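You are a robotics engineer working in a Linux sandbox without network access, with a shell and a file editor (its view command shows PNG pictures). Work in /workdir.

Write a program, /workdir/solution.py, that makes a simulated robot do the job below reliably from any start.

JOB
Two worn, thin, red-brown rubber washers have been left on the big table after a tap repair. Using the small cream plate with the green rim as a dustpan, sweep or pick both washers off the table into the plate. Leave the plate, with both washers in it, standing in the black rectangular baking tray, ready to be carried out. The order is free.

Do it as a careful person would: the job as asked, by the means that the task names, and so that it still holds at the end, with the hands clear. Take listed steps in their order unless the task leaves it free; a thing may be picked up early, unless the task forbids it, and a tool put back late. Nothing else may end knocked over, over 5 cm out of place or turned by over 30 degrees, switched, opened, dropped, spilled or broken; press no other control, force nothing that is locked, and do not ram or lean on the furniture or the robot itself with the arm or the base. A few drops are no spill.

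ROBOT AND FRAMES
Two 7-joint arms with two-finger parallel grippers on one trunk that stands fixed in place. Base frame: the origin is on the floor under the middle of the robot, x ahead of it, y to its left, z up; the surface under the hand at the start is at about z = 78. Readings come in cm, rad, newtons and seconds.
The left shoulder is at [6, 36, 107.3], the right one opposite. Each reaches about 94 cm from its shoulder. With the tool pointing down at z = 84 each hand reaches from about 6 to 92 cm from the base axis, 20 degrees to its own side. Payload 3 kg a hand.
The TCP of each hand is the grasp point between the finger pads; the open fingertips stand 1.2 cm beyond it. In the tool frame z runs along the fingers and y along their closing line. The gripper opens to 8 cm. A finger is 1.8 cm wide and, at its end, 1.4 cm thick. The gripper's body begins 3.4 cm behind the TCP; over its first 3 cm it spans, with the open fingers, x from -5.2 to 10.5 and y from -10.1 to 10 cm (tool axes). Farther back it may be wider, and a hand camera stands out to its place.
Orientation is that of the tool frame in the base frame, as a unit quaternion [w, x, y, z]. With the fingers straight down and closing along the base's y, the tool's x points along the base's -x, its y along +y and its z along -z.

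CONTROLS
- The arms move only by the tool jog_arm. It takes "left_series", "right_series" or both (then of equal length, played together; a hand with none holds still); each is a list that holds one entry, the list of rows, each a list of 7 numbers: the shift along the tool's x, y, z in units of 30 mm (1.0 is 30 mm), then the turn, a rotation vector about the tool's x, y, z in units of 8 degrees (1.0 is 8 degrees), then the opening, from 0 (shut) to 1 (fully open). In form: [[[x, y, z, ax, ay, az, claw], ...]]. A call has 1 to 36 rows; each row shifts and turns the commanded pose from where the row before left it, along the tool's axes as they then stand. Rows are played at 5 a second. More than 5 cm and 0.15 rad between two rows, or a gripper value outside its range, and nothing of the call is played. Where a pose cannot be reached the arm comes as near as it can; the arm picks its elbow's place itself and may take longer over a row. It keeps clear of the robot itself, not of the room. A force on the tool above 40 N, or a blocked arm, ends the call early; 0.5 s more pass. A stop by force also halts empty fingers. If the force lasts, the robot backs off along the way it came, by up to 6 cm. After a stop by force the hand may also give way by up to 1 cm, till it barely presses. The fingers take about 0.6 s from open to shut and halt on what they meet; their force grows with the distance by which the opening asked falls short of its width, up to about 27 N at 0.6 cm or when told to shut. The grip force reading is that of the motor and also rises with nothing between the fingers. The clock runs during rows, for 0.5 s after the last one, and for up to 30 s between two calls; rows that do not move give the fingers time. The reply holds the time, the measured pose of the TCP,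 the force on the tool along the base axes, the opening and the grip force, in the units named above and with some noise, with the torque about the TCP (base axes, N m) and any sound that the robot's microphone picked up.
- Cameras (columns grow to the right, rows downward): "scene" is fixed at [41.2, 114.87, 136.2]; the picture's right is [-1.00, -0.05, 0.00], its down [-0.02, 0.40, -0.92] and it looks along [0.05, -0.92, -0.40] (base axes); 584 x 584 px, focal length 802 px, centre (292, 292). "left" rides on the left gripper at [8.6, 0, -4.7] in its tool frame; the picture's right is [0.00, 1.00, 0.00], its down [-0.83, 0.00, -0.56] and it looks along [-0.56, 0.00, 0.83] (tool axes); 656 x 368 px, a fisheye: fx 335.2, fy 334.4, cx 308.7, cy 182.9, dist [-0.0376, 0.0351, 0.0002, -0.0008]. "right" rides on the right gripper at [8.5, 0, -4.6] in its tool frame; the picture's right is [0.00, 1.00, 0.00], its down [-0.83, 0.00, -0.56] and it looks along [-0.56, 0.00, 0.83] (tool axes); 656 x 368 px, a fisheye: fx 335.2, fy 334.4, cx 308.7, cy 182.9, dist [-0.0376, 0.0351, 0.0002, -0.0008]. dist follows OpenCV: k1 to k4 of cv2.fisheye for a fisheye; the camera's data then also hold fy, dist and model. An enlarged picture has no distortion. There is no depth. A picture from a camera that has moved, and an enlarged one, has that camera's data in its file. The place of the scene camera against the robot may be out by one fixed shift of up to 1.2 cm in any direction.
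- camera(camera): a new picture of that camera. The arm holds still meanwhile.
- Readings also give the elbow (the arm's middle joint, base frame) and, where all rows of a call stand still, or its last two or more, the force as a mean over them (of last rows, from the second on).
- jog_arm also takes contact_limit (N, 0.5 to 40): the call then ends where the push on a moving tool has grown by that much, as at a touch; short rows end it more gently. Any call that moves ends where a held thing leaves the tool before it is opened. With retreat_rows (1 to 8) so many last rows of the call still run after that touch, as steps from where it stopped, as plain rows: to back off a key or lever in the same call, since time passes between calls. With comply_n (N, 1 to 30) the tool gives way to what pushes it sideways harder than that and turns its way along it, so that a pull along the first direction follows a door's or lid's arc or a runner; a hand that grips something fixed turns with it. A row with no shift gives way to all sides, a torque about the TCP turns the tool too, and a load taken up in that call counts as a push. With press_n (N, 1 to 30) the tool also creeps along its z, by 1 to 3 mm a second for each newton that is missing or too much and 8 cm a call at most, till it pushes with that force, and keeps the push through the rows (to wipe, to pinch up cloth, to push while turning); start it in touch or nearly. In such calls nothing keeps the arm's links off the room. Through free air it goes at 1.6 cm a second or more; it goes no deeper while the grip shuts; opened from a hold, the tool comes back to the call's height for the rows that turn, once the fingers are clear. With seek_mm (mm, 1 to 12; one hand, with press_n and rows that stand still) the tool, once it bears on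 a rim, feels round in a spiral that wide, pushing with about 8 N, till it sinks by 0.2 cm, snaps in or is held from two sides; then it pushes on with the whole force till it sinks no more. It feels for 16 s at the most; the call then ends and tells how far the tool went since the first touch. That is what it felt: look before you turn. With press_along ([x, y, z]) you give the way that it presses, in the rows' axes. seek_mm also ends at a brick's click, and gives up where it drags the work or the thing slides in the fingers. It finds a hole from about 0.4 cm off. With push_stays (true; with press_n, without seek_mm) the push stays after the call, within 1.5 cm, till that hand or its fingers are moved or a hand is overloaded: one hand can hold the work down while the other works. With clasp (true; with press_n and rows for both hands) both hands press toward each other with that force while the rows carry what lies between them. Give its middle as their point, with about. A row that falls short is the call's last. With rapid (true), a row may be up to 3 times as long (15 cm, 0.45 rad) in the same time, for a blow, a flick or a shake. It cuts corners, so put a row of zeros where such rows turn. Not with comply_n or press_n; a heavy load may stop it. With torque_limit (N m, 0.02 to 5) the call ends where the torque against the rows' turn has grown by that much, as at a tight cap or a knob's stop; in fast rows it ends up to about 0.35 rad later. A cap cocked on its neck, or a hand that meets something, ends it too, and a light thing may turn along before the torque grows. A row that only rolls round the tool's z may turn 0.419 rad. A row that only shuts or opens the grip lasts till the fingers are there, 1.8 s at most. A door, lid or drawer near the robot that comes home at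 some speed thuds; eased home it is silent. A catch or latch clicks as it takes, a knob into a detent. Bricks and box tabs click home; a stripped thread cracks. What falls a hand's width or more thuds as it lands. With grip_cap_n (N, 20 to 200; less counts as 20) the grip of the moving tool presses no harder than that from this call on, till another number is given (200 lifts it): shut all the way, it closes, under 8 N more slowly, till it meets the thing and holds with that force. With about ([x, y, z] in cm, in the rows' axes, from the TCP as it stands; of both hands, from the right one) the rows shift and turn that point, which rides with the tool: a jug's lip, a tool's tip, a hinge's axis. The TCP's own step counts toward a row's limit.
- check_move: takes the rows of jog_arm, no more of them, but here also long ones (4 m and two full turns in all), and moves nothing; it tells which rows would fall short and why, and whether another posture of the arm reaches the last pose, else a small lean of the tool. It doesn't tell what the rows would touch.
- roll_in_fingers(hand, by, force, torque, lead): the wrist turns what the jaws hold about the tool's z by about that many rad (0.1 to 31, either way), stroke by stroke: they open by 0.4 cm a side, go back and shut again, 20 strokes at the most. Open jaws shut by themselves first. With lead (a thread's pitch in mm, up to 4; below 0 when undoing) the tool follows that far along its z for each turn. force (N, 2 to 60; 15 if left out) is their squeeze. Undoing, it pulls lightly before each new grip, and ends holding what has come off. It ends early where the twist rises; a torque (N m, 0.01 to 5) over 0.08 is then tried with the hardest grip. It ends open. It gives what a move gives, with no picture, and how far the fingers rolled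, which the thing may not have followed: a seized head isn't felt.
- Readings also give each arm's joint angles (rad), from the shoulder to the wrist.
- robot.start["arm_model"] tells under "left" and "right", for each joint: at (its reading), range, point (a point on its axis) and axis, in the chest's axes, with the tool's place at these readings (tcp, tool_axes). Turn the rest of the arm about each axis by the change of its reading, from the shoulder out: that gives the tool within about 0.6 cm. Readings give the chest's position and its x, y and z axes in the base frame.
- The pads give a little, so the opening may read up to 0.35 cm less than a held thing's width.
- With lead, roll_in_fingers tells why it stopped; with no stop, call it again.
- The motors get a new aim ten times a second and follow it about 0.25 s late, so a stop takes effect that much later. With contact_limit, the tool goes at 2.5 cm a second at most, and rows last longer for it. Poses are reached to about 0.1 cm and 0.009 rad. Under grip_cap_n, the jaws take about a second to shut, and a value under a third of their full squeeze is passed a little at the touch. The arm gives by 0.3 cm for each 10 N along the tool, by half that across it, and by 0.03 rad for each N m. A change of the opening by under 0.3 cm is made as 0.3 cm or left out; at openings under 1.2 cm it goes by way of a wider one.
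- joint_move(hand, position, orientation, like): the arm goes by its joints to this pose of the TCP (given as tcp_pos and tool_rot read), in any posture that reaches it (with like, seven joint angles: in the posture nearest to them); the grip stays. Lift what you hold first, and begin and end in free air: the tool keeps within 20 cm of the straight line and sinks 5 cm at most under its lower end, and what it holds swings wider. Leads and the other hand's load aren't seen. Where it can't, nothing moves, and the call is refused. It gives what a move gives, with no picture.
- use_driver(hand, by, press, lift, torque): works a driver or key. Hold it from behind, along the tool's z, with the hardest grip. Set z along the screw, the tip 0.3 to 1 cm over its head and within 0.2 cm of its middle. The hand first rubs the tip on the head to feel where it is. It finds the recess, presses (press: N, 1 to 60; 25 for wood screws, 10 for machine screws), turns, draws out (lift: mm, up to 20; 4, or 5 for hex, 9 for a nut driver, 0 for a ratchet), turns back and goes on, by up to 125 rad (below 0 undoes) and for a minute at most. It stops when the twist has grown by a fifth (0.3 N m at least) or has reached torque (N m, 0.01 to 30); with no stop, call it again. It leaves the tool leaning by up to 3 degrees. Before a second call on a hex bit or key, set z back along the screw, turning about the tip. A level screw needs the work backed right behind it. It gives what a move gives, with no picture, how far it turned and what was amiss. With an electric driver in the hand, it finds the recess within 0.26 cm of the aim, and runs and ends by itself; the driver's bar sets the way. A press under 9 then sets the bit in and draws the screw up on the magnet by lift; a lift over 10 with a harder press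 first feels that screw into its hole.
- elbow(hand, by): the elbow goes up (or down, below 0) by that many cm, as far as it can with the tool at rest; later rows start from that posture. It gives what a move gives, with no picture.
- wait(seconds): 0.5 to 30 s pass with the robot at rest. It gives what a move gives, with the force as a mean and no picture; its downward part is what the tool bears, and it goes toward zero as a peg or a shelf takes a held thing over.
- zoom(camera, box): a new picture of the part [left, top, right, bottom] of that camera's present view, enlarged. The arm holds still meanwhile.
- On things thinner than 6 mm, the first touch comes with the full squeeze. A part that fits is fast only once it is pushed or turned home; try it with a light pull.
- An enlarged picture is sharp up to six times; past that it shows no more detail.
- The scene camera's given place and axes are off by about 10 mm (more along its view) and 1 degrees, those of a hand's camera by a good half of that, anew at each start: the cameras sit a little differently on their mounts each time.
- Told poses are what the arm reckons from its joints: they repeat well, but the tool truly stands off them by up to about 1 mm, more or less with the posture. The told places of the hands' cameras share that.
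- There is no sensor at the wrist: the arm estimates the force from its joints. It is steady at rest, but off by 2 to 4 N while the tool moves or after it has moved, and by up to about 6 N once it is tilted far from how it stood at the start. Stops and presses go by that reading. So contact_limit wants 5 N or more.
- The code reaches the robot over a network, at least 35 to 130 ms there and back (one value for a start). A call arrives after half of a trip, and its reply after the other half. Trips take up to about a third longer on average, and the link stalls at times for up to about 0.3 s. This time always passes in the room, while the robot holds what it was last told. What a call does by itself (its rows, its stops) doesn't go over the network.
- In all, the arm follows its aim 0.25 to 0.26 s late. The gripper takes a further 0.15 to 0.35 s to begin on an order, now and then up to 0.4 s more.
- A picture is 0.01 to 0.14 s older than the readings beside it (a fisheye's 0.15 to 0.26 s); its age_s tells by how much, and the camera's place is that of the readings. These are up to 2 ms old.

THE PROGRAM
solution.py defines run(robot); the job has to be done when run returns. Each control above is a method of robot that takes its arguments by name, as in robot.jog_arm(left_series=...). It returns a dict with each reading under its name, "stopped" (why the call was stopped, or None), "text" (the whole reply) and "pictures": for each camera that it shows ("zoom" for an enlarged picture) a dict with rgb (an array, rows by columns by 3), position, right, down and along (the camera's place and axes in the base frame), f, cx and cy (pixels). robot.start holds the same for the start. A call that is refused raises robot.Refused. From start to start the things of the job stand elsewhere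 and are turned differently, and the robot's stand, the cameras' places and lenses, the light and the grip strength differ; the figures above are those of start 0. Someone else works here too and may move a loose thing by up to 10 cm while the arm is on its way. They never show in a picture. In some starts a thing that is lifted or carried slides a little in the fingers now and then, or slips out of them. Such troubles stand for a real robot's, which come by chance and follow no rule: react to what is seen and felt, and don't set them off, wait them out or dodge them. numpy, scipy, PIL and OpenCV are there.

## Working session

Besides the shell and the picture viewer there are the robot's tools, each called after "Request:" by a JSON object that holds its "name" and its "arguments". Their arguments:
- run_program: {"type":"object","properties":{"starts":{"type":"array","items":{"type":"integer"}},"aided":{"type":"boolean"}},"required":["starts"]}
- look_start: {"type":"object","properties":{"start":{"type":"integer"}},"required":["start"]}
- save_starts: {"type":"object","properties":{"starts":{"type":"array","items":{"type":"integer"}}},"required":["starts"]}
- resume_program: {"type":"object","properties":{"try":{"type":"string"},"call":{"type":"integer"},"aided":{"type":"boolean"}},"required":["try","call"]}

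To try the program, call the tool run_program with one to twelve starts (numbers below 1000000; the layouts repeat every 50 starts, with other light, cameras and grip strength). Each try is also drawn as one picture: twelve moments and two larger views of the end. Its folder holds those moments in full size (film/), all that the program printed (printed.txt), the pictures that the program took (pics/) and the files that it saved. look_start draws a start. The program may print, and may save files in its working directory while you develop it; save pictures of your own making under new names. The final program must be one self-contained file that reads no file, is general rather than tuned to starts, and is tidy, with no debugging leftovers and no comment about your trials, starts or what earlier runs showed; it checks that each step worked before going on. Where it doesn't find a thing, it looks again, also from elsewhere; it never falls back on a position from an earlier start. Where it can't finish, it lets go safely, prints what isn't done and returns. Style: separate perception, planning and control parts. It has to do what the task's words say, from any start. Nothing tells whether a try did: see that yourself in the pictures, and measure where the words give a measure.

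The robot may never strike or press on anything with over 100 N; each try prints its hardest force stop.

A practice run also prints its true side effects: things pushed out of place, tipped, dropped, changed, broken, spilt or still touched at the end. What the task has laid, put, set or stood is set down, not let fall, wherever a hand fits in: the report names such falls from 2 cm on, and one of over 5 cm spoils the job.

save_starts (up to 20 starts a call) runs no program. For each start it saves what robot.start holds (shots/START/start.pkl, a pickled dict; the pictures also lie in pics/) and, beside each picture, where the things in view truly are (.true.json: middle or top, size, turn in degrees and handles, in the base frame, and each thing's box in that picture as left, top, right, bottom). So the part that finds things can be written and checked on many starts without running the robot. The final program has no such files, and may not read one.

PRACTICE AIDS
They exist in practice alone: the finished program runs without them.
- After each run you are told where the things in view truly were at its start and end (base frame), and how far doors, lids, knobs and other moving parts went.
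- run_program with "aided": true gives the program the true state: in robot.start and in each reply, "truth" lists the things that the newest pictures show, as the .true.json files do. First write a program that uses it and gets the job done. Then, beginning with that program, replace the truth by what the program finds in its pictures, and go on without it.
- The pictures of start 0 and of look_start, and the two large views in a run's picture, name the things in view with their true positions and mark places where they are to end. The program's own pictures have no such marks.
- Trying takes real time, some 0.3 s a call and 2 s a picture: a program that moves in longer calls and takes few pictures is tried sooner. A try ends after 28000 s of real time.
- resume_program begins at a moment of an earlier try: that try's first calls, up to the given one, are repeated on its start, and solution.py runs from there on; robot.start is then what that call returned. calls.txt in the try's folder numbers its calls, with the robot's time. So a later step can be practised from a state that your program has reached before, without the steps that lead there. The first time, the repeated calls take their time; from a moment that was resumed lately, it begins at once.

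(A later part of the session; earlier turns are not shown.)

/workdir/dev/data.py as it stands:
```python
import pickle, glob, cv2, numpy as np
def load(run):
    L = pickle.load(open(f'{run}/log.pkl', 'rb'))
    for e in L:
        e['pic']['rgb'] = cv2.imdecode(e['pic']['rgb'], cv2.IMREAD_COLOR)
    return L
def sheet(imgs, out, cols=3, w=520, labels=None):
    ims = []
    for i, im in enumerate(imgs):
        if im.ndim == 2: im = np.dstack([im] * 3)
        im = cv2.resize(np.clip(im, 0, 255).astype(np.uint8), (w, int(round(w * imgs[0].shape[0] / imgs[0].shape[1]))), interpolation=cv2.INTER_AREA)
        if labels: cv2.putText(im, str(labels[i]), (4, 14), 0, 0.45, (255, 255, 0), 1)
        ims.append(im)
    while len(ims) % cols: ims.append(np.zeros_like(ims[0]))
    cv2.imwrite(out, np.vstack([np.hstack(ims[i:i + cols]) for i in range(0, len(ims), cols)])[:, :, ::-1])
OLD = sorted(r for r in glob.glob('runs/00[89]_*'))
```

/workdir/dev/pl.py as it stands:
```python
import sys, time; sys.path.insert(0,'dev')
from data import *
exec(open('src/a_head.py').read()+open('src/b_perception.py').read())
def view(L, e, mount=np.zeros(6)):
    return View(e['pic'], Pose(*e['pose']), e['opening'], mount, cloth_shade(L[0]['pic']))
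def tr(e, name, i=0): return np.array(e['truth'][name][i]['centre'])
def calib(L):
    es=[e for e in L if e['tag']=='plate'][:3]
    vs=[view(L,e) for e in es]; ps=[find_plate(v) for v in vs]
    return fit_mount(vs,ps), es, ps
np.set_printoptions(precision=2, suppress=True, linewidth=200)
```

```bash
cd /workdir && cat src/d_control.py src/e_job.py
```

```text
# ---------------------------------------------------------------------------- control

class Hand:
    """Moves one hand through poses by jog rows and keeps its latest readings."""

    MAX_ROWS, ROW_CM, ROW_DEGREES = 36, 3.0, 8.0
    FREE, CAREFUL, SLOW, FEELING = (3.5, 7.0), (1.6, 3.5), (0.4, 1.5), (0.1, 1.0)   # cm and degrees a row
    TOUCH_N, FIRM_N = 6.0, 20.0

    def __init__(self, robot, side):
        self.robot, self.side = robot, side
        self.aim = Pose(np.zeros(3))
        self._read(robot.start)
        self.aim = self.pose
        self.asked_opening = min(self.opening, FULL_OPENING)
        self.rest_joints = robot.start[f"{side}_joint angles"]

    def _read(self, reply):
        self.pose = Pose.from_reading(reply[f"{self.side}_tcp_pos"], reply[f"{self.side}_tool_rot"], self.aim.yaw)
        self.opening = reply[f"{self.side}_opening"]

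    def _steps(self, path, pace, ease):
        """Cuts the path into poses that lie one row apart."""
        poses = [self.aim] + list(path)
        rows = [max(shift / pace[0], turn / pace[1], 1e-6) for shift, turn in map(Pose.span, poses, poses[1:])]
        marks = np.concatenate([[0.0], np.cumsum(rows)])
        share = np.linspace(0.0, 1.0, int(np.ceil(marks[-1] * (1.5 if ease else 1.0))) + 1)[1:]
        if ease:
            share = share * share * (3.0 - 2.0 * share)
        places = np.interp(share * marks[-1], marks, np.arange(len(poses)))
        legs = np.minimum(places.astype(int), len(rows) - 1)
        return [poses[leg].blend(poses[leg + 1], place - leg) for leg, place in zip(legs, places)]

    def _series(self, steps, openings):
        rows = []
        for a, b, opening in zip([self.aim] + steps, steps, openings):
            shift = a.axes.T @ (b.pos - a.pos) / self.ROW_CM
            turn = Rotation.from_matrix(a.axes.T @ b.axes).as_rotvec(degrees=True) / self.ROW_DEGREES
            rows.append([*map(float, shift), *map(float, turn), float(opening / FULL_OPENING)])
        return {f"{self.side}_series": [rows]}

    def _play(self, steps, openings=None, limit=None):
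        """Returns what kept the hand from reaching the last step, or None."""
        options = {"contact_limit": limit} if limit else {}
        openings = np.full(len(steps), self.asked_opening) if openings is None else np.asarray(openings)
        for part in np.array_split(np.arange(len(steps)), -(-len(steps) // self.MAX_ROWS)):
            chunk = [steps[i] for i in part]
            reply = self.robot.jog_arm(**self._series(chunk, openings[part]), **options)
            self.aim, self.asked_opening = chunk[-1], openings[part[-1]]
            self._read(reply)
            if reply["stopped"] or "out of reach" in reply["text"]:
                shift, turn = self.pose.span(self.aim)
                self.aim = self.pose
                if reply["stopped"] or shift > 0.5 or turn > 3.0:
                    return reply["stopped"] or "a pose is out of the arm's reach"
        return None

    def _insist(self, steps, openings=None, limit=None):
        trouble = self._play(steps, openings, limit)
        if trouble:
            raise Setback(trouble)

    @property
    def is_holding(self):
        return self.asked_opening == 0.0 and self.opening > 0.2

    def can_follow(self, path):
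        for stride in (8.0, 14.0, 25.0, 50.0):
            steps = [a.blend(b, (i + 1) / count) for a, b in zip([self.aim] + path, path)
                     for count in [int(max(a.span(b)[0] / stride, a.span(b)[1] / (2 * stride))) + 1] for i in range(count)]
            if len(steps) <= self.MAX_ROWS:
                break
        return "fall short" not in self.robot.check_move(**self._series(steps, [self.asked_opening] * len(steps)))["text"]

    def move(self, *path, pace=FREE, limit=None):
        """Follows the path; with a limit, it gives up at a push of that many newtons."""
        self._insist(self._steps(path, pace, ease=not limit), limit=limit)

    def move_while_opening(self, stages, limit=None):
        """Goes through (pose, opening) stages with the arm and the fingers in step."""
        shares = np.linspace(0.25, 1.0, 4)
        legs = list(zip([(self.aim, self.opening)] + stages, stages))
        self._insist([a.blend(b, share) for (a, _), (b, _) in legs for share in shares],
                     [a + share * (b - a) for (_, a), (_, b) in legs for share in shares], limit)

    def set_opening(self, opening):
        if opening != self.asked_opening:
            self._insist([self.aim], [opening])
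            self.settle()

    def feel_down(self, expected, beyond=0.7):
        """Sinks until it touches; returns by how much that was above the expected pose, or None without a touch."""
        for height, pace in ((0.7, self.SLOW), (-beyond, self.FEELING)):
            self.settle()
            if self._play(self._steps([expected.shifted(height * UP)], pace, ease=False), limit=self.TOUCH_N):
                return self.pose.pos[2] - expected.pos[2]
        return None

    def settle(self):
        self._read(self.robot.wait(seconds=0.5))

    def picture(self):
        self.settle()
        return self.robot.camera(camera=self.side)["pictures"][self.side]

    def unwind(self, pose):
        """Goes to the pose by the joints, in the posture that is most like the first one."""
        quaternion = np.roll(Rotation.from_matrix(pose.axes).as_quat(), 1)
        reply = self.robot.joint_move(hand=self.side, position=pose.pos.tolist(), orientation=quaternion.tolist(), like=self.rest_joints)
        self.aim = pose
        self._read(reply)
        self.aim = self.pose


# -------------------------------------------------------------------------------- job

PARKED = Pose(np.array([28.0, -42.0, 116.0]))
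LOOKOUTS = [Pose(np.array([50.0, 8.0, 120.0]), lean=-20.0), Pose(np.array([42.0, 40.0, 120.0]), lean=-20.0),
            Pose(np.array([40.0, 0.0, 118.0]), yaw=-45.0, lean=-15.0), Pose(np.array([50.0, 25.0, 122.0])),
            Pose(np.array([36.0, 45.0, 118.0]), yaw=40.0, lean=-15.0)]
TRAVEL_Z = TABLE_Z + 15.0
ROUNDS, LOOKS = 14, 5


class Job:
    def __init__(self, robot):
        self.robot = robot
        self.hand, self.idle_hand = Hand(robot, "left"), Hand(robot, "right")
        self.scene = Scene()
        self.mount, self.cloth = None, None

    # Looking.

    def look(self):
        picture = self.hand.picture()
        if self.cloth is None:
            self.cloth = cloth_shade(picture)
        return View(picture, self.hand.pose, self.hand.opening, np.zeros(6) if self.mount is None else self.mount, self.cloth)

    def look_from(self, pose):
        self.travel(pose, FULL_OPENING)
        return self.look()

    def search(self, find):
        """Goes from lookout to lookout until something is found."""
        return next(filter(None, (find(self.look_from(pose)) for pose in LOOKOUTS)), None)

    def calibrate(self):
        """Measures how the camera sits on its mount, from three sides of the plate."""
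        plates, views = [self.search(find_plate)], []
        for turn, height in ((40.0, 24.0), (-20.0, 21.0), (-80.0, 20.0)):
            if plates[-1] is not None:
                views.append(self.look_from(view_pose(plates[-1].xy, height, turn)))
                plates.append(find_plate(views[-1]))
        if plates[-1] is None:
            raise Setback("the plate is not to be seen")
        mount, plate, misfit = fit_mount(views, plates[1:])
        if misfit > 0.07 or np.linalg.norm(mount[:3]) > 2.5 or np.linalg.norm(mount[3:]) > 3.0:
            raise Setback("the views of the plate do not agree")
        self.mount, self.scene.plate = mount, Plate(plate.xy, TABLE_Z)

    def tray_from_above(self, guess):
        for turn in (0.0, -40.0) if guess else ():
            view = self.look_from(view_pose(guess.xy, 36.0, turn))
            guess = guess_tray(view) or guess
            tray, share = fit_tray(view, guess)
            if share > 0.6:
                return tray
        return None

    def inspect_tray(self):
        tray = self.tray_from_above(self.scene.tray) or self.search(lambda view: self.tray_from_above(guess_tray(view)))
        if tray is None:
            raise Setback("the tray is not to be seen")
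        self.scene.tray = tray

    def survey(self):
        """Finds the tray, the washers and whatever else stands on the table."""
        scene = self.scene
        views = [self.look_from(pose) for pose in LOOKOUTS[:2]]
        scene.tray = guess_tray(views[1]) or guess_tray(views[0])
        self.inspect_tray()
        scene.surroundings = find_surroundings(views, scene.tray, scene.plate)
        for view in views[::-1]:
            self.note_washers(view)

    def note_plate(self, view, level=True):
        """Updates the plate's place; returns how far that is from the last one, or None if it is not seen."""
        scene = self.scene
        plate = fit_plate(view, scene.plate, level) or find_plate(view, level)
        if plate is None:
            return None
        shift = plate.xy - scene.plate.xy
        scene.washers = [replace(washer, xy=washer.xy + shift) if scene.is_on_plate(washer) else washer for washer in scene.washers]
        scene.plate = Plate(plate.xy, scene.ground_at(plate.xy)) if plate.is_level else plate
        return float(np.linalg.norm(shift))

    def note_washers(self, view, centre=WORK_MIDDLE, half=WORK_HALF):
        """Notes and returns the washers in this part of the view; they replace the known ones near them."""
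        scene, found = self.scene, []
        for washer in find_washers(view, TABLE_Z + TRAY_FLOOR, centre, half):
            washer = settled(view, washer, scene)
            if scene.surroundings.room_around(washer.xy) > -2.0:
                found.append(washer)
        scene.washers = [old for old in scene.washers if all(distance(old.xy, new.xy) > 2.0 for new in found)] + found
        return found

    def inspect_plate(self):
        """Sees how the plate stands and what lies in it."""
        scene = self.scene
        for turn in (0.0, -30.0, 30.0, -60.0):
            view = self.look_from(view_pose(scene.plate.xy, 24.0, turn))
            shift = self.note_plate(view, level=False)
            if shift is None:
                self.search(lambda other: self.note_plate(other, level=False) is not None)
            elif shift < 4.0:
                scene.washers = [washer for washer in scene.washers if distance(washer.xy, scene.plate.xy) > PLATE_RADIUS]
                self.note_washers(view, scene.plate.xy, PLATE_RADIUS)
                return
        raise Setback("the plate is not to be seen")

    # Moving.

    def travel(self, pose, opening):
        """Takes the empty hand to the pose, over the low things."""
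        hand = self.hand
        shift, turn = hand.aim.with_z(0.0).span(pose.with_z(0.0))
        is_far = shift > 2.0 or turn > 25.0
        if is_far and hand.aim.pos[2] < TRAVEL_Z:
            hand.move(hand.aim.with_z(TRAVEL_Z), pace=hand.CAREFUL)
        hand.set_opening(opening)
        if is_far and pose.pos[2] < TRAVEL_Z:
            hand.move(pose.with_z(TRAVEL_Z))
        hand.move(pose, pace=hand.FREE if pose.pos[2] >= TRAVEL_Z else hand.CAREFUL)

    # The washers.

    def next_washer(self):
        """The loose washer that is easiest to take, if the fingers fit round one."""
        scene = self.scene
        if not scene.loose_washers:
            self.search(lambda view: self.note_washers(view) and scene.loose_washers)
        rated = cheapest(scene.loose_washers, lambda washer: plan_washer_grasp(scene, washer)[0], 1)
        return next((washer for cost, washer in rated if cost < 300.0), None)

    def reach_for_washer(self, washer):
        """Brings the open fingers over the washer; returns the grasp."""
        scene, height = self.scene, 12.0
        for _ in range(LOOKS):
            grasp = plan_washer_grasp(scene, washer)[1]
            self.travel(grasp.shifted(height * UP), WASHER_OPENING)
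            scene.washers.remove(washer)
            found = [other for other in self.note_washers(self.look(), washer.xy, 12.0) if not scene.is_in_plate(other)]
            if not found:
                raise Setback("the washer is not where it was")
            expected, washer = washer.xy, min(found, key=lambda other: distance(other.xy, washer.xy))
            if height == LOOK_HEIGHT and distance(washer.xy, expected) < 0.7:
                scene.washers.remove(washer)
                return grasp.shifted(at_height(washer.xy - expected, 0.0))
            height = LOOK_HEIGHT
        raise Setback("the washer does not stay in one place")

    def lay_washer_down(self, pose):
        hand = self.hand
        hand.feel_down(pose)
        hand.move(hand.aim.shifted(0.2 * UP), pace=hand.SLOW)
        hand.set_opening(RELEASE_OPENING)

    def fetch_washer(self, washer):
        hand, scene = self.hand, self.scene
        hold = plan_plate_moves(scene)[0].pickup
        grasp = self.reach_for_washer(washer)
        hand.move(grasp.shifted(LOOK_HEIGHT * UP), pace=hand.SLOW)
        hand.feel_down(grasp, beyond=0.25 if grasp.lean else 0.7)
        hand.set_opening(0.0)
        if not 1.6 < hand.opening < 2.7:
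            raise Setback("the fingers missed the washer")
        carry_z = TABLE_Z + CARRY_HEIGHT + FINGERTIP
        hand.move(hand.aim.with_z(carry_z), pace=hand.CAREFUL)
        for _ in range(LOOKS):
            drop = plan_washer_drop(scene, hold)
            hand.move(drop.with_z(carry_z), pace=hand.CAREFUL)
            shift = self.note_plate(self.look())
            if shift is None:
                hand.move(grasp.with_z(carry_z), pace=hand.CAREFUL)
                raise Setback("the plate is not where it was")
            if shift < 0.5:
                break
        self.lay_washer_down(drop)

    # The plate.

    def reach_for_plate(self):
        """Brings the open fingers over the plate's lip; returns the whole move."""
        hand, scene = self.hand, self.scene
        for _ in range(LOOKS):
            moves = plan_plate_moves(scene)
            move = next((move for move in moves[:3] + moves[3::6] if hand.can_follow(move.outline())), None)
            if move is None:
                raise Setback("the arm cannot bring the plate to the tray")
            self.travel(move.pickup.straddle().shifted(LOOK_HEIGHT * UP), HOOK_OPENING)
            shift = self.note_plate(self.look())
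            if shift is None:
                raise Setback("the plate is not where it was")
            if shift < 0.8:
                return replace(move, pickup=replace(move.pickup, plate=scene.plate))
        raise Setback("the plate does not stay in one place")

    def take_plate(self, hold):
        """Hooks the lip and rolls the plate up on its foot; returns a view of how it sits in the fingers."""
        hand = self.hand
        hand.move(hold.straddle().shifted(LOOK_HEIGHT * UP), pace=hand.SLOW)
        rise = hand.feel_down(hold.straddle())
        if rise is None or abs(rise) > 0.3:
            raise Setback("the finger finds no flat ground beside the plate")
        hold = hold.on_ground(hold.plate.base + rise)
        hand.move(*hold.slide_in(), pace=hand.SLOW)
        hand.move_while_opening(hold.close_in())
        hand.set_opening(0.0)
        if not 1.8 < hand.opening < 2.9:
            hand.move_while_opening(hold.unhook()[-2:])
            raise Setback("the finger did not get under the plate's lip")
        hand.move(*hold.roll_up(), pace=hand.SLOW)
        if hand.opening > 1.2:
            self.put_plate_down(hold)
            raise Setback("the plate does not sit deep in the fingers")
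        return self.look()

    def put_plate_down(self, hold):
        """Rolls the plate down and unhooks it; higher up, if the hand meets something on the way."""
        hand = self.hand
        for lift in (0.0, 1.2, TRAY_HEIGHT):
            try:
                raised = hold.on_ground(hold.plate.base + lift)
                if hand.is_holding:
                    hand.move(*raised.roll_down(), pace=hand.SLOW, limit=hand.FIRM_N)
                hand.move_while_opening([stage for stage in raised.unhook() if stage[1] > hand.asked_opening], hand.FIRM_N)
                break
            except Setback:
                if hand.opening < 0.2 or hand.asked_opening >= HOOK_OPENING:
                    break
        hand.settle()
        hand.move(hand.aim.shifted(4.0 * UP), pace=hand.SLOW)

    def carry_plate(self, move, seated):
        """Carries the plate leg by leg; returns the share of the way at which it slid or was held up, or None."""
        hand = self.hand
        legs = int(distance(move.pickup.plate.xy, move.landing.plate.xy) / 7.0) + 1
        shares = np.linspace(0.0, 1.0, legs + 1)
        for share, hold in zip(shares, move.way(shares)):
            self.scene.plate = hold.plate
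            try:
                hand.move(hold.aloft(), pace=hand.CAREFUL)
            except Setback:
                if not hand.is_holding:
                    raise
                return max(share - 1.0 / legs, 0.0)
            if band_shift(seated, self.look()) > 12.0:
                return share
        return None

    def move_plate(self):
        hand, scene = self.hand, self.scene
        move = self.reach_for_plate()
        seated = self.take_plate(move.pickup)
        scene.washers = [washer for washer in scene.washers if not scene.is_on_plate(washer)]
        share = self.carry_plate(move, seated)
        hold = move.landing if share is None else plan_refuge(scene, move, share)
        scene.plate = hold.plate
        hand.move(hold.aloft(), pace=hand.CAREFUL)
        self.put_plate_down(hold)
        if share is not None:
            print("The plate slid in the fingers and was set down.")

    def drag_plate(self):
        """Draws a perched plate onto flat ground by the wall of its well."""
        hand = self.hand
        pose, shift = plan_drag(self.scene)
        self.travel(pose.shifted(LOOK_HEIGHT * UP), 0.0)
        hand.feel_down(pose, beyond=0.3)
        hand.move(hand.aim.shifted(0.15 * UP), pace=hand.SLOW)
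        hand.move(hand.aim.shifted(shift), pace=hand.SLOW, limit=hand.FIRM_N)
        hand.move(hand.aim.shifted(4.0 * UP - 0.8 * shift / np.linalg.norm(shift)), pace=hand.SLOW)
        self.scene.plate = Plate(self.scene.plate.xy + shift[:2], TABLE_Z)

    # The whole.

    def recover(self):
        """Lays down a washer that the hand still holds and takes the hand up and clear."""
        hand = self.hand
        if hand.is_holding:
            self.lay_washer_down(hand.aim.with_z(TABLE_Z + FINGERTIP))
        hand.move(hand.aim.with_z(max(hand.aim.pos[2], TRAVEL_Z)), pace=hand.CAREFUL)

    def step(self):
        """Looks at how things stand and does the next part of the job. Returns whether nothing was left to do."""
        scene = self.scene
        if self.mount is None:
            self.calibrate()
        if scene.surroundings is None:
            self.survey()
        self.inspect_plate()
        if scene.washers_missing <= 0 or scene.tray.room_around(scene.plate.xy) > -2 * PLATE_RADIUS:
            self.inspect_tray()
        if scene.plate_is_perched:
            self.drag_plate()
        elif scene.washers_missing > 0 and (washer := self.next_washer()):
            self.fetch_washer(washer)
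        elif not scene.plate_in_tray:
            self.move_plate()
        elif scene.washers_missing > 0:
            raise Setback("no washer is within the fingers' grasp")
        else:
            return True
        return False

    def run(self):
        self.idle_hand.move(self.idle_hand.aim.shifted([-8.0, 0.0, 3.0]), PARKED)
        for _ in range(ROUNDS):
            try:
                if self.step():
                    print("Done: the plate stands in the tray with both washers in it.")
                    return
            except Setback as setback:
                print(f"Setback: {setback}.")
                self.recover()
        print("Not done.")


def run(robot):
    Job(robot).run()
```

```bash
cd /workdir && cat dev/wrap.py dev/brief.py dev/show.py dev/evb.py; ls runs; ls runs/015* | head -30; python dev/brief.py 015
```

```text
# ---- dev wrapper
import pickle, builtins, traceback, time
_f = open('log.txt', 'w')
def _log(*a): builtins.print(*a, file=_f, flush=True)
def print(*a):
    _log('>>', *a); builtins.print(str(a[0])[:70])
class _Spy:
    def __init__(self, robot):
        self._r, self.start, self.Refused = robot, robot.start, robot.Refused
        self.t, self.pics, self.n, self.last, self.said = {}, [], 0, robot.start, {}
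        self.take(robot.start)
    def take(self, reply):
        seen = {}
        for t in reply.get('truth', []):
            if 'size' in t: seen.setdefault(t['name'], []).append(t)
        for k, v in seen.items():
            if k == 'tap washer' and len(v) < 2 and k in self.t and len(self.t[k]) == 2:
                old = self.t[k]; i = int(np.argmin([np.linalg.norm(np.subtract(o['centre'], v[0]['centre'])) for o in old])); old[i] = v[0]
            else: self.t[k] = v
    def line(self):
        out = []
        for k in ('small plate', 'baking tray', 'tap washer', 'cork', 'empty carboy'):
            s = ' '.join(f"{k.split()[-1]}({t['centre'][0]},{t['centre'][1]},{t['centre'][2]})/{t['tilt']}" for t in self.t.get(k, []))
            if s != self.said.get(k): out.append(s); self.said[k] = s
        return ' '.join(out)
    def __getattr__(self, name):
        fn = getattr(self._r, name)
        def call(**k):
            self.n += 1
            r = fn(**k); self.take(r)
            who = [f.name for f in traceback.extract_stack()[:-1] if not f.name.startswith('_') and f.name not in ('run', 'step', 'call', '<module>', 'main', '<lambda>')][-3:]
            if 'left_tcp_pos' in r: self.last = r
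            note = (r.get('stopped') or '')[:90] + ''.join(' | ' + l[:110] for l in r['text'].split('\n') if 'reach' in l or 'short' in l or l.startswith('sound') or 'heard' in l)
            ch = self.line()
            if name != 'wait' or ch or note:
                L = self.last
                _log(f"{self.n} {'/'.join(who)} t{L['time']:.0f} p{np.round(L['left_tcp_pos'], 1).tolist()} w{L['left_opening']} F{np.round(L['left_contact_force']).astype(int).tolist()} q{np.round(L['left_joint angles'][3:], 1).tolist()} {ch} {'!! ' + note if note else ''}")
            return r
        return call
def _wrap(spy):
    look = Job.look
    def logged(self):
        view = look(self)
        pic = dict(self._pic); pic['rgb'] = cv2.imencode('.png', pic['rgb'])[1]
        p = self.hand.pose
        spy.pics.append(dict(tag=[f.name for f in traceback.extract_stack()[:-1] if f.name not in ('look_from', 'search', '<lambda>')][-1], n=spy.n, pic=pic, truth=pickle.loads(pickle.dumps(spy.t)), pose=(p.pos, p.yaw, p.tilt, p.lean), opening=self.hand.opening, mount=self.mount))
        return view
    Job.look = logged
    picture = Hand.picture
    def keep(self):
        Job._pic = picture(self); return Job._pic
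    Hand.picture = keep
def run(robot):
    spy = _Spy(robot); _wrap(spy)
    try: Job(spy).run()
    except Exception:
        _log(traceback.format_exc()); builtins.print('CRASH', traceback.format_exc()[-200:])
    finally: pickle.dump(spy.pics, open('log.pkl', 'wb'))
import sys,re,glob,ast
# one line per event
for r in sorted(glob.glob(f'runs/{sys.argv[1]}_*'),key=lambda r:int(r.split('start')[1])):
    ev=[];last={};hold=False
    for l in open(r+'/log.txt'):
        n=l.split()[0] if l.strip() else ''
        if l.startswith('>>'): ev.append(l[3:].strip().replace('Setback: ','SB:').replace('stopped in row ','r').replace('(left hand): ','')[:48]); continue
        if not n.isdigit(): ev.append(l.strip()[:150]); continue
        who=l.split()[1]
        if '!!' in l and 'every row is in reach' not in l and not ('feel_down' in who and 'changed by as much' in l): ev.append(f"!{n}:{who.split('/')[-2] if '/' in who else who}:"+re.sub(r'stopped in row \d+ \(left hand\): ','',l.split('!!')[1].strip())[:32])
        for k in ('plate','tray','cork','carboy','washer'):
            m=re.findall(k+r'\(([-\d.]+),([-\d.]+),([-\d.]+)\)',l)
            if not m: continue
            P=[tuple(map(float,x)) for x in m]
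            if k in last and len(P)==len(last[k]):
                d=max(min(((a[0]-b[0])**2+(a[1]-b[1])**2)**.5 for b in last[k]) for a in P)
                busy=any(w in who for w in ('carry_plate','take_plate','put_plate','drag_plate','move_plate/move')) and k in('plate','washer') or ('fetch_washer' in who and 'travel' not in who and k=='washer')
                if d>0.7 and not busy: ev.append(f"{n}:{k} moved {d:.1f} in {who.split('/')[0]}")
            last[k]=P
    print(r[5:],'; '.join(ev))
import sys; sys.path.insert(0,'dev')
from data import *
ims=[];lab=[]
for a in sys.argv[2:]:
    r,ns=a.split(':'); L=load('runs/'+r)
    for e in L:
        if (ns[0].isdigit() and any(int(x.split('-')[0])<=e['n']<=int(x.split('-')[-1]) for x in ns.split(','))) or e['tag']==ns:
            ims.append(e['pic']['rgb']); lab.append(f"{r} {e['n']} {e['tag']}")
sheet(ims,'dev/t.png',int(sys.argv[1]),1560//int(sys.argv[1]),lab)
exec(open('dev/pl.py').read())
for r in sys.argv[1:]:
    L=load(r); ref=None; o=[]
    for e in L:
        if e['mount'] is None: continue
        v=view(L,e,e['mount']); t=e['truth']['small plate'][0]
        if e['tag'] in('move_plate','carry_plate','take_plate'):
            if ref is None or e['tag']=='take_plate': ref=v
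            o.append(f"{e['n']}:{band_shift(ref,v):.0f}/φ{t['tilt']}")
        if e['tag']=='inspect_plate':
            p=find_plate(v,False)
            o.append(f"[{e['n']} "+('None' if p is None else f"e{distance(p.xy+1.2*np.array(p.slope),t['centre']):.2f} z{p.base+1.2-t['centre'][2]:.1f} s{np.degrees(np.linalg.norm(p.slope)):.1f}")+f"/{t['tilt']}]")
    print(r[5:],' '.join(o))
003_start5
004_start5
005_start5
006_start5
007_start24
007_start5
008_start24
008_start5
009_start0
009_start1
009_start10
009_start2
009_start21
009_start23
009_start3
009_start8
010_start0
010_start3
011_start0
011_start3
012_start0
012_start3
013_start0
013_start23
013_start3
014_start0
014_start5
015_start0
015_start1
015_start10
015_start2
015_start21
015_start24
015_start3
015_start8
016_start24
runs/015_start0:
calls.txt
film
film.png
log.pkl
log.txt
pics
printed.txt
solution.py

runs/015_start1:
calls.txt
film
film.png
log.pkl
log.txt
pics
printed.txt
solution.py

runs/015_start10:
calls.txt
film
film.png
log.pkl
log.txt
pics
printed.txt
solution.py

015_start0 !76:fetch_washer:the held thing left the tool; th; SB:r14 the held thing left the tool; the command; Done: the plate stands in the tray with both was
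015_start1 65:tray moved 7.7 in reach_for_washer; Done: the plate stands in the tray with both was
015_start2 Done: the plate stands in the tray with both was
015_start3 Done: the plate stands in the tray with both was
015_start8 128:cork moved 1.8 in move_plate; 131:tray moved 2.1 in move_plate; 134:tray moved 5.9 in move_plate; 137:tray moved 6.8 in move_plate; !138:put_plate_down:the force on the tool passed its; !139:put_plate_down:the force on the tool changed by; !140:put_plate_down:the force on the tool changed by; The plate slid in the fingers and was set down.; 144:plate moved 6.6 in look_from; 144:cork moved 27.4 in look_from; 144:washer moved 25.3 in look_from; 145:cork moved 8.0 in travel; 145:washer moved 20.8 in travel; !146:travel:| heard: thud, thud; 146:washer moved 45.4 in look_from; SB:the tray is not to be seen.; SB:the tray is not to be seen.; SB:the tray is not to be seen.; SB:the tray is not to be seen.; SB:the tray is not to be seen.; SB:the tray is not to be seen.; SB:the tray is not to be seen.; SB:the tray is not to be seen.; SB:the tray is not to be seen.; SB:the tray is not to be seen.; SB:the tray is not to be seen.; Not done.
015_start10 !95:<genexpr>:| left hand would fall short: ro; SB:the finger did not get under the plate's lip.; !122:<genexpr>:| left hand would fall short: ro; !123:<genexpr>:| left hand would fall short: ro; !124:<genexpr>:| left hand would fall short: ro; !125:<genexpr>:| left hand would fall short: ro; SB:the finger did not get under the plate's lip.; !152:<genexpr>:| left hand would fall short: ro; !153:<genexpr>:| left hand would fall short: ro; !154:<genexpr>:| left hand would fall short: ro; !155:<genexpr>:| left hand would fall short: ro; SB:the finger did not get under the plate's lip.; !182:<genexpr>:| left hand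 would fall short: ro; !183:<genexpr>:| left hand would fall short: ro; !184:<genexpr>:| left hand would fall short: ro; !185:<genexpr>:| left hand would fall short: ro; Done: the plate stands in the tray with both was
015_start21 The plate slid in the fingers and was set down.; Done: the plate stands in the tray with both was
015_start24 !72:fetch_washer:the force on the tool passed its; !108:take_plate:the force on the tool passed its; SB:r7 the force on the tool passed its limit at ; 109:plate moved 1.0 in recover; 109:washer moved 1.3 in recover; !131:take_plate:the force on the tool passed its; SB:r7 the force on the tool passed its limit at ; !132:recover:the force on the tool passed its; Traceback (most recent call last):; File "solution.py", line 1239, in run; if self.step():; ~~~~~~~~~^^; File "solution.py", line 1228, in step; self.move_plate(); ~~~~~~~~~~~~~~~^^; File "solution.py", line 1183, in move_plate; seated = self.take_plate(move.pickup); File "solution.py", line 1136, in take_plate; hand.move_while_opening(hold.close_in()); ~~~~~~~~~~~~~~~~~~~~~~~^^^^^^^^^^^^^^^^^; File "solution.py", line 901, in move_while_opening; self._insist([a.blend(b, share) for (a, _), (b, _) in legs for share in shares],; ~~~~~~~~~~~~^^^^^^^^^^^^^^^^^^^^^^^^^^^^^^^^^^^^^^^^^^^^^^^^^^^^^^^^^^^^^^^^^^^^; [a + share * (b - a) for (_, a), (_, b) in legs for share in shares], limit); ^^^^^^^^^^^^^^^^^^^^^^^^^^^^^^^^^^^^^^^^^^^^^^^^^^^^^^^^^^^^^^^^^^^^^^^^^^^^; File "solution.py", line 879, in _insist; raise Setback(trouble); <run_path>.Setback: stopped in row 7 (left hand): the force on the tool passed its limit at 40 N (the readings are from after the stop); the commanded; ; During handling of the above exception, another exception occurred:; ; Traceback (most recent call last):;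 File "solution.py", line 1306, in run; try: Job(spy).run(); ~~~~~~~~~~~~^^; File "solution.py", line 1244, in run; self.recover(); ~~~~~~~~~~~~^^; File "solution.py", line 1211, in recover; hand.move(hand.aim.with_z(max(hand.aim.pos[2], TRAVEL_Z)), pace=hand.CAREFUL); ~~~~~~~~~^^^^^^^^^^^^^^^^^^^^^^^^^^^^^^^^^^^^^^^^^^^^^^^^^^^^^^^^^^^^^^^^^^^^; File "solution.py", line 895, in move; self._insist(self._steps(path, pace, ease=not limit), limit=limit); ~~~~~~~~~~~~^^^^^^^^^^^^^^^^^^^^^^^^^^^^^^^^^^^^^^^^^^^^^^^^^^^^^^; File "solution.py", line 879, in _insist; raise Setback(trouble); <run_path>.Setback: stopped in row 3 (left hand): the force on the tool passed its limit at 69 N (the readings are from after the stop); the commanded; 
```

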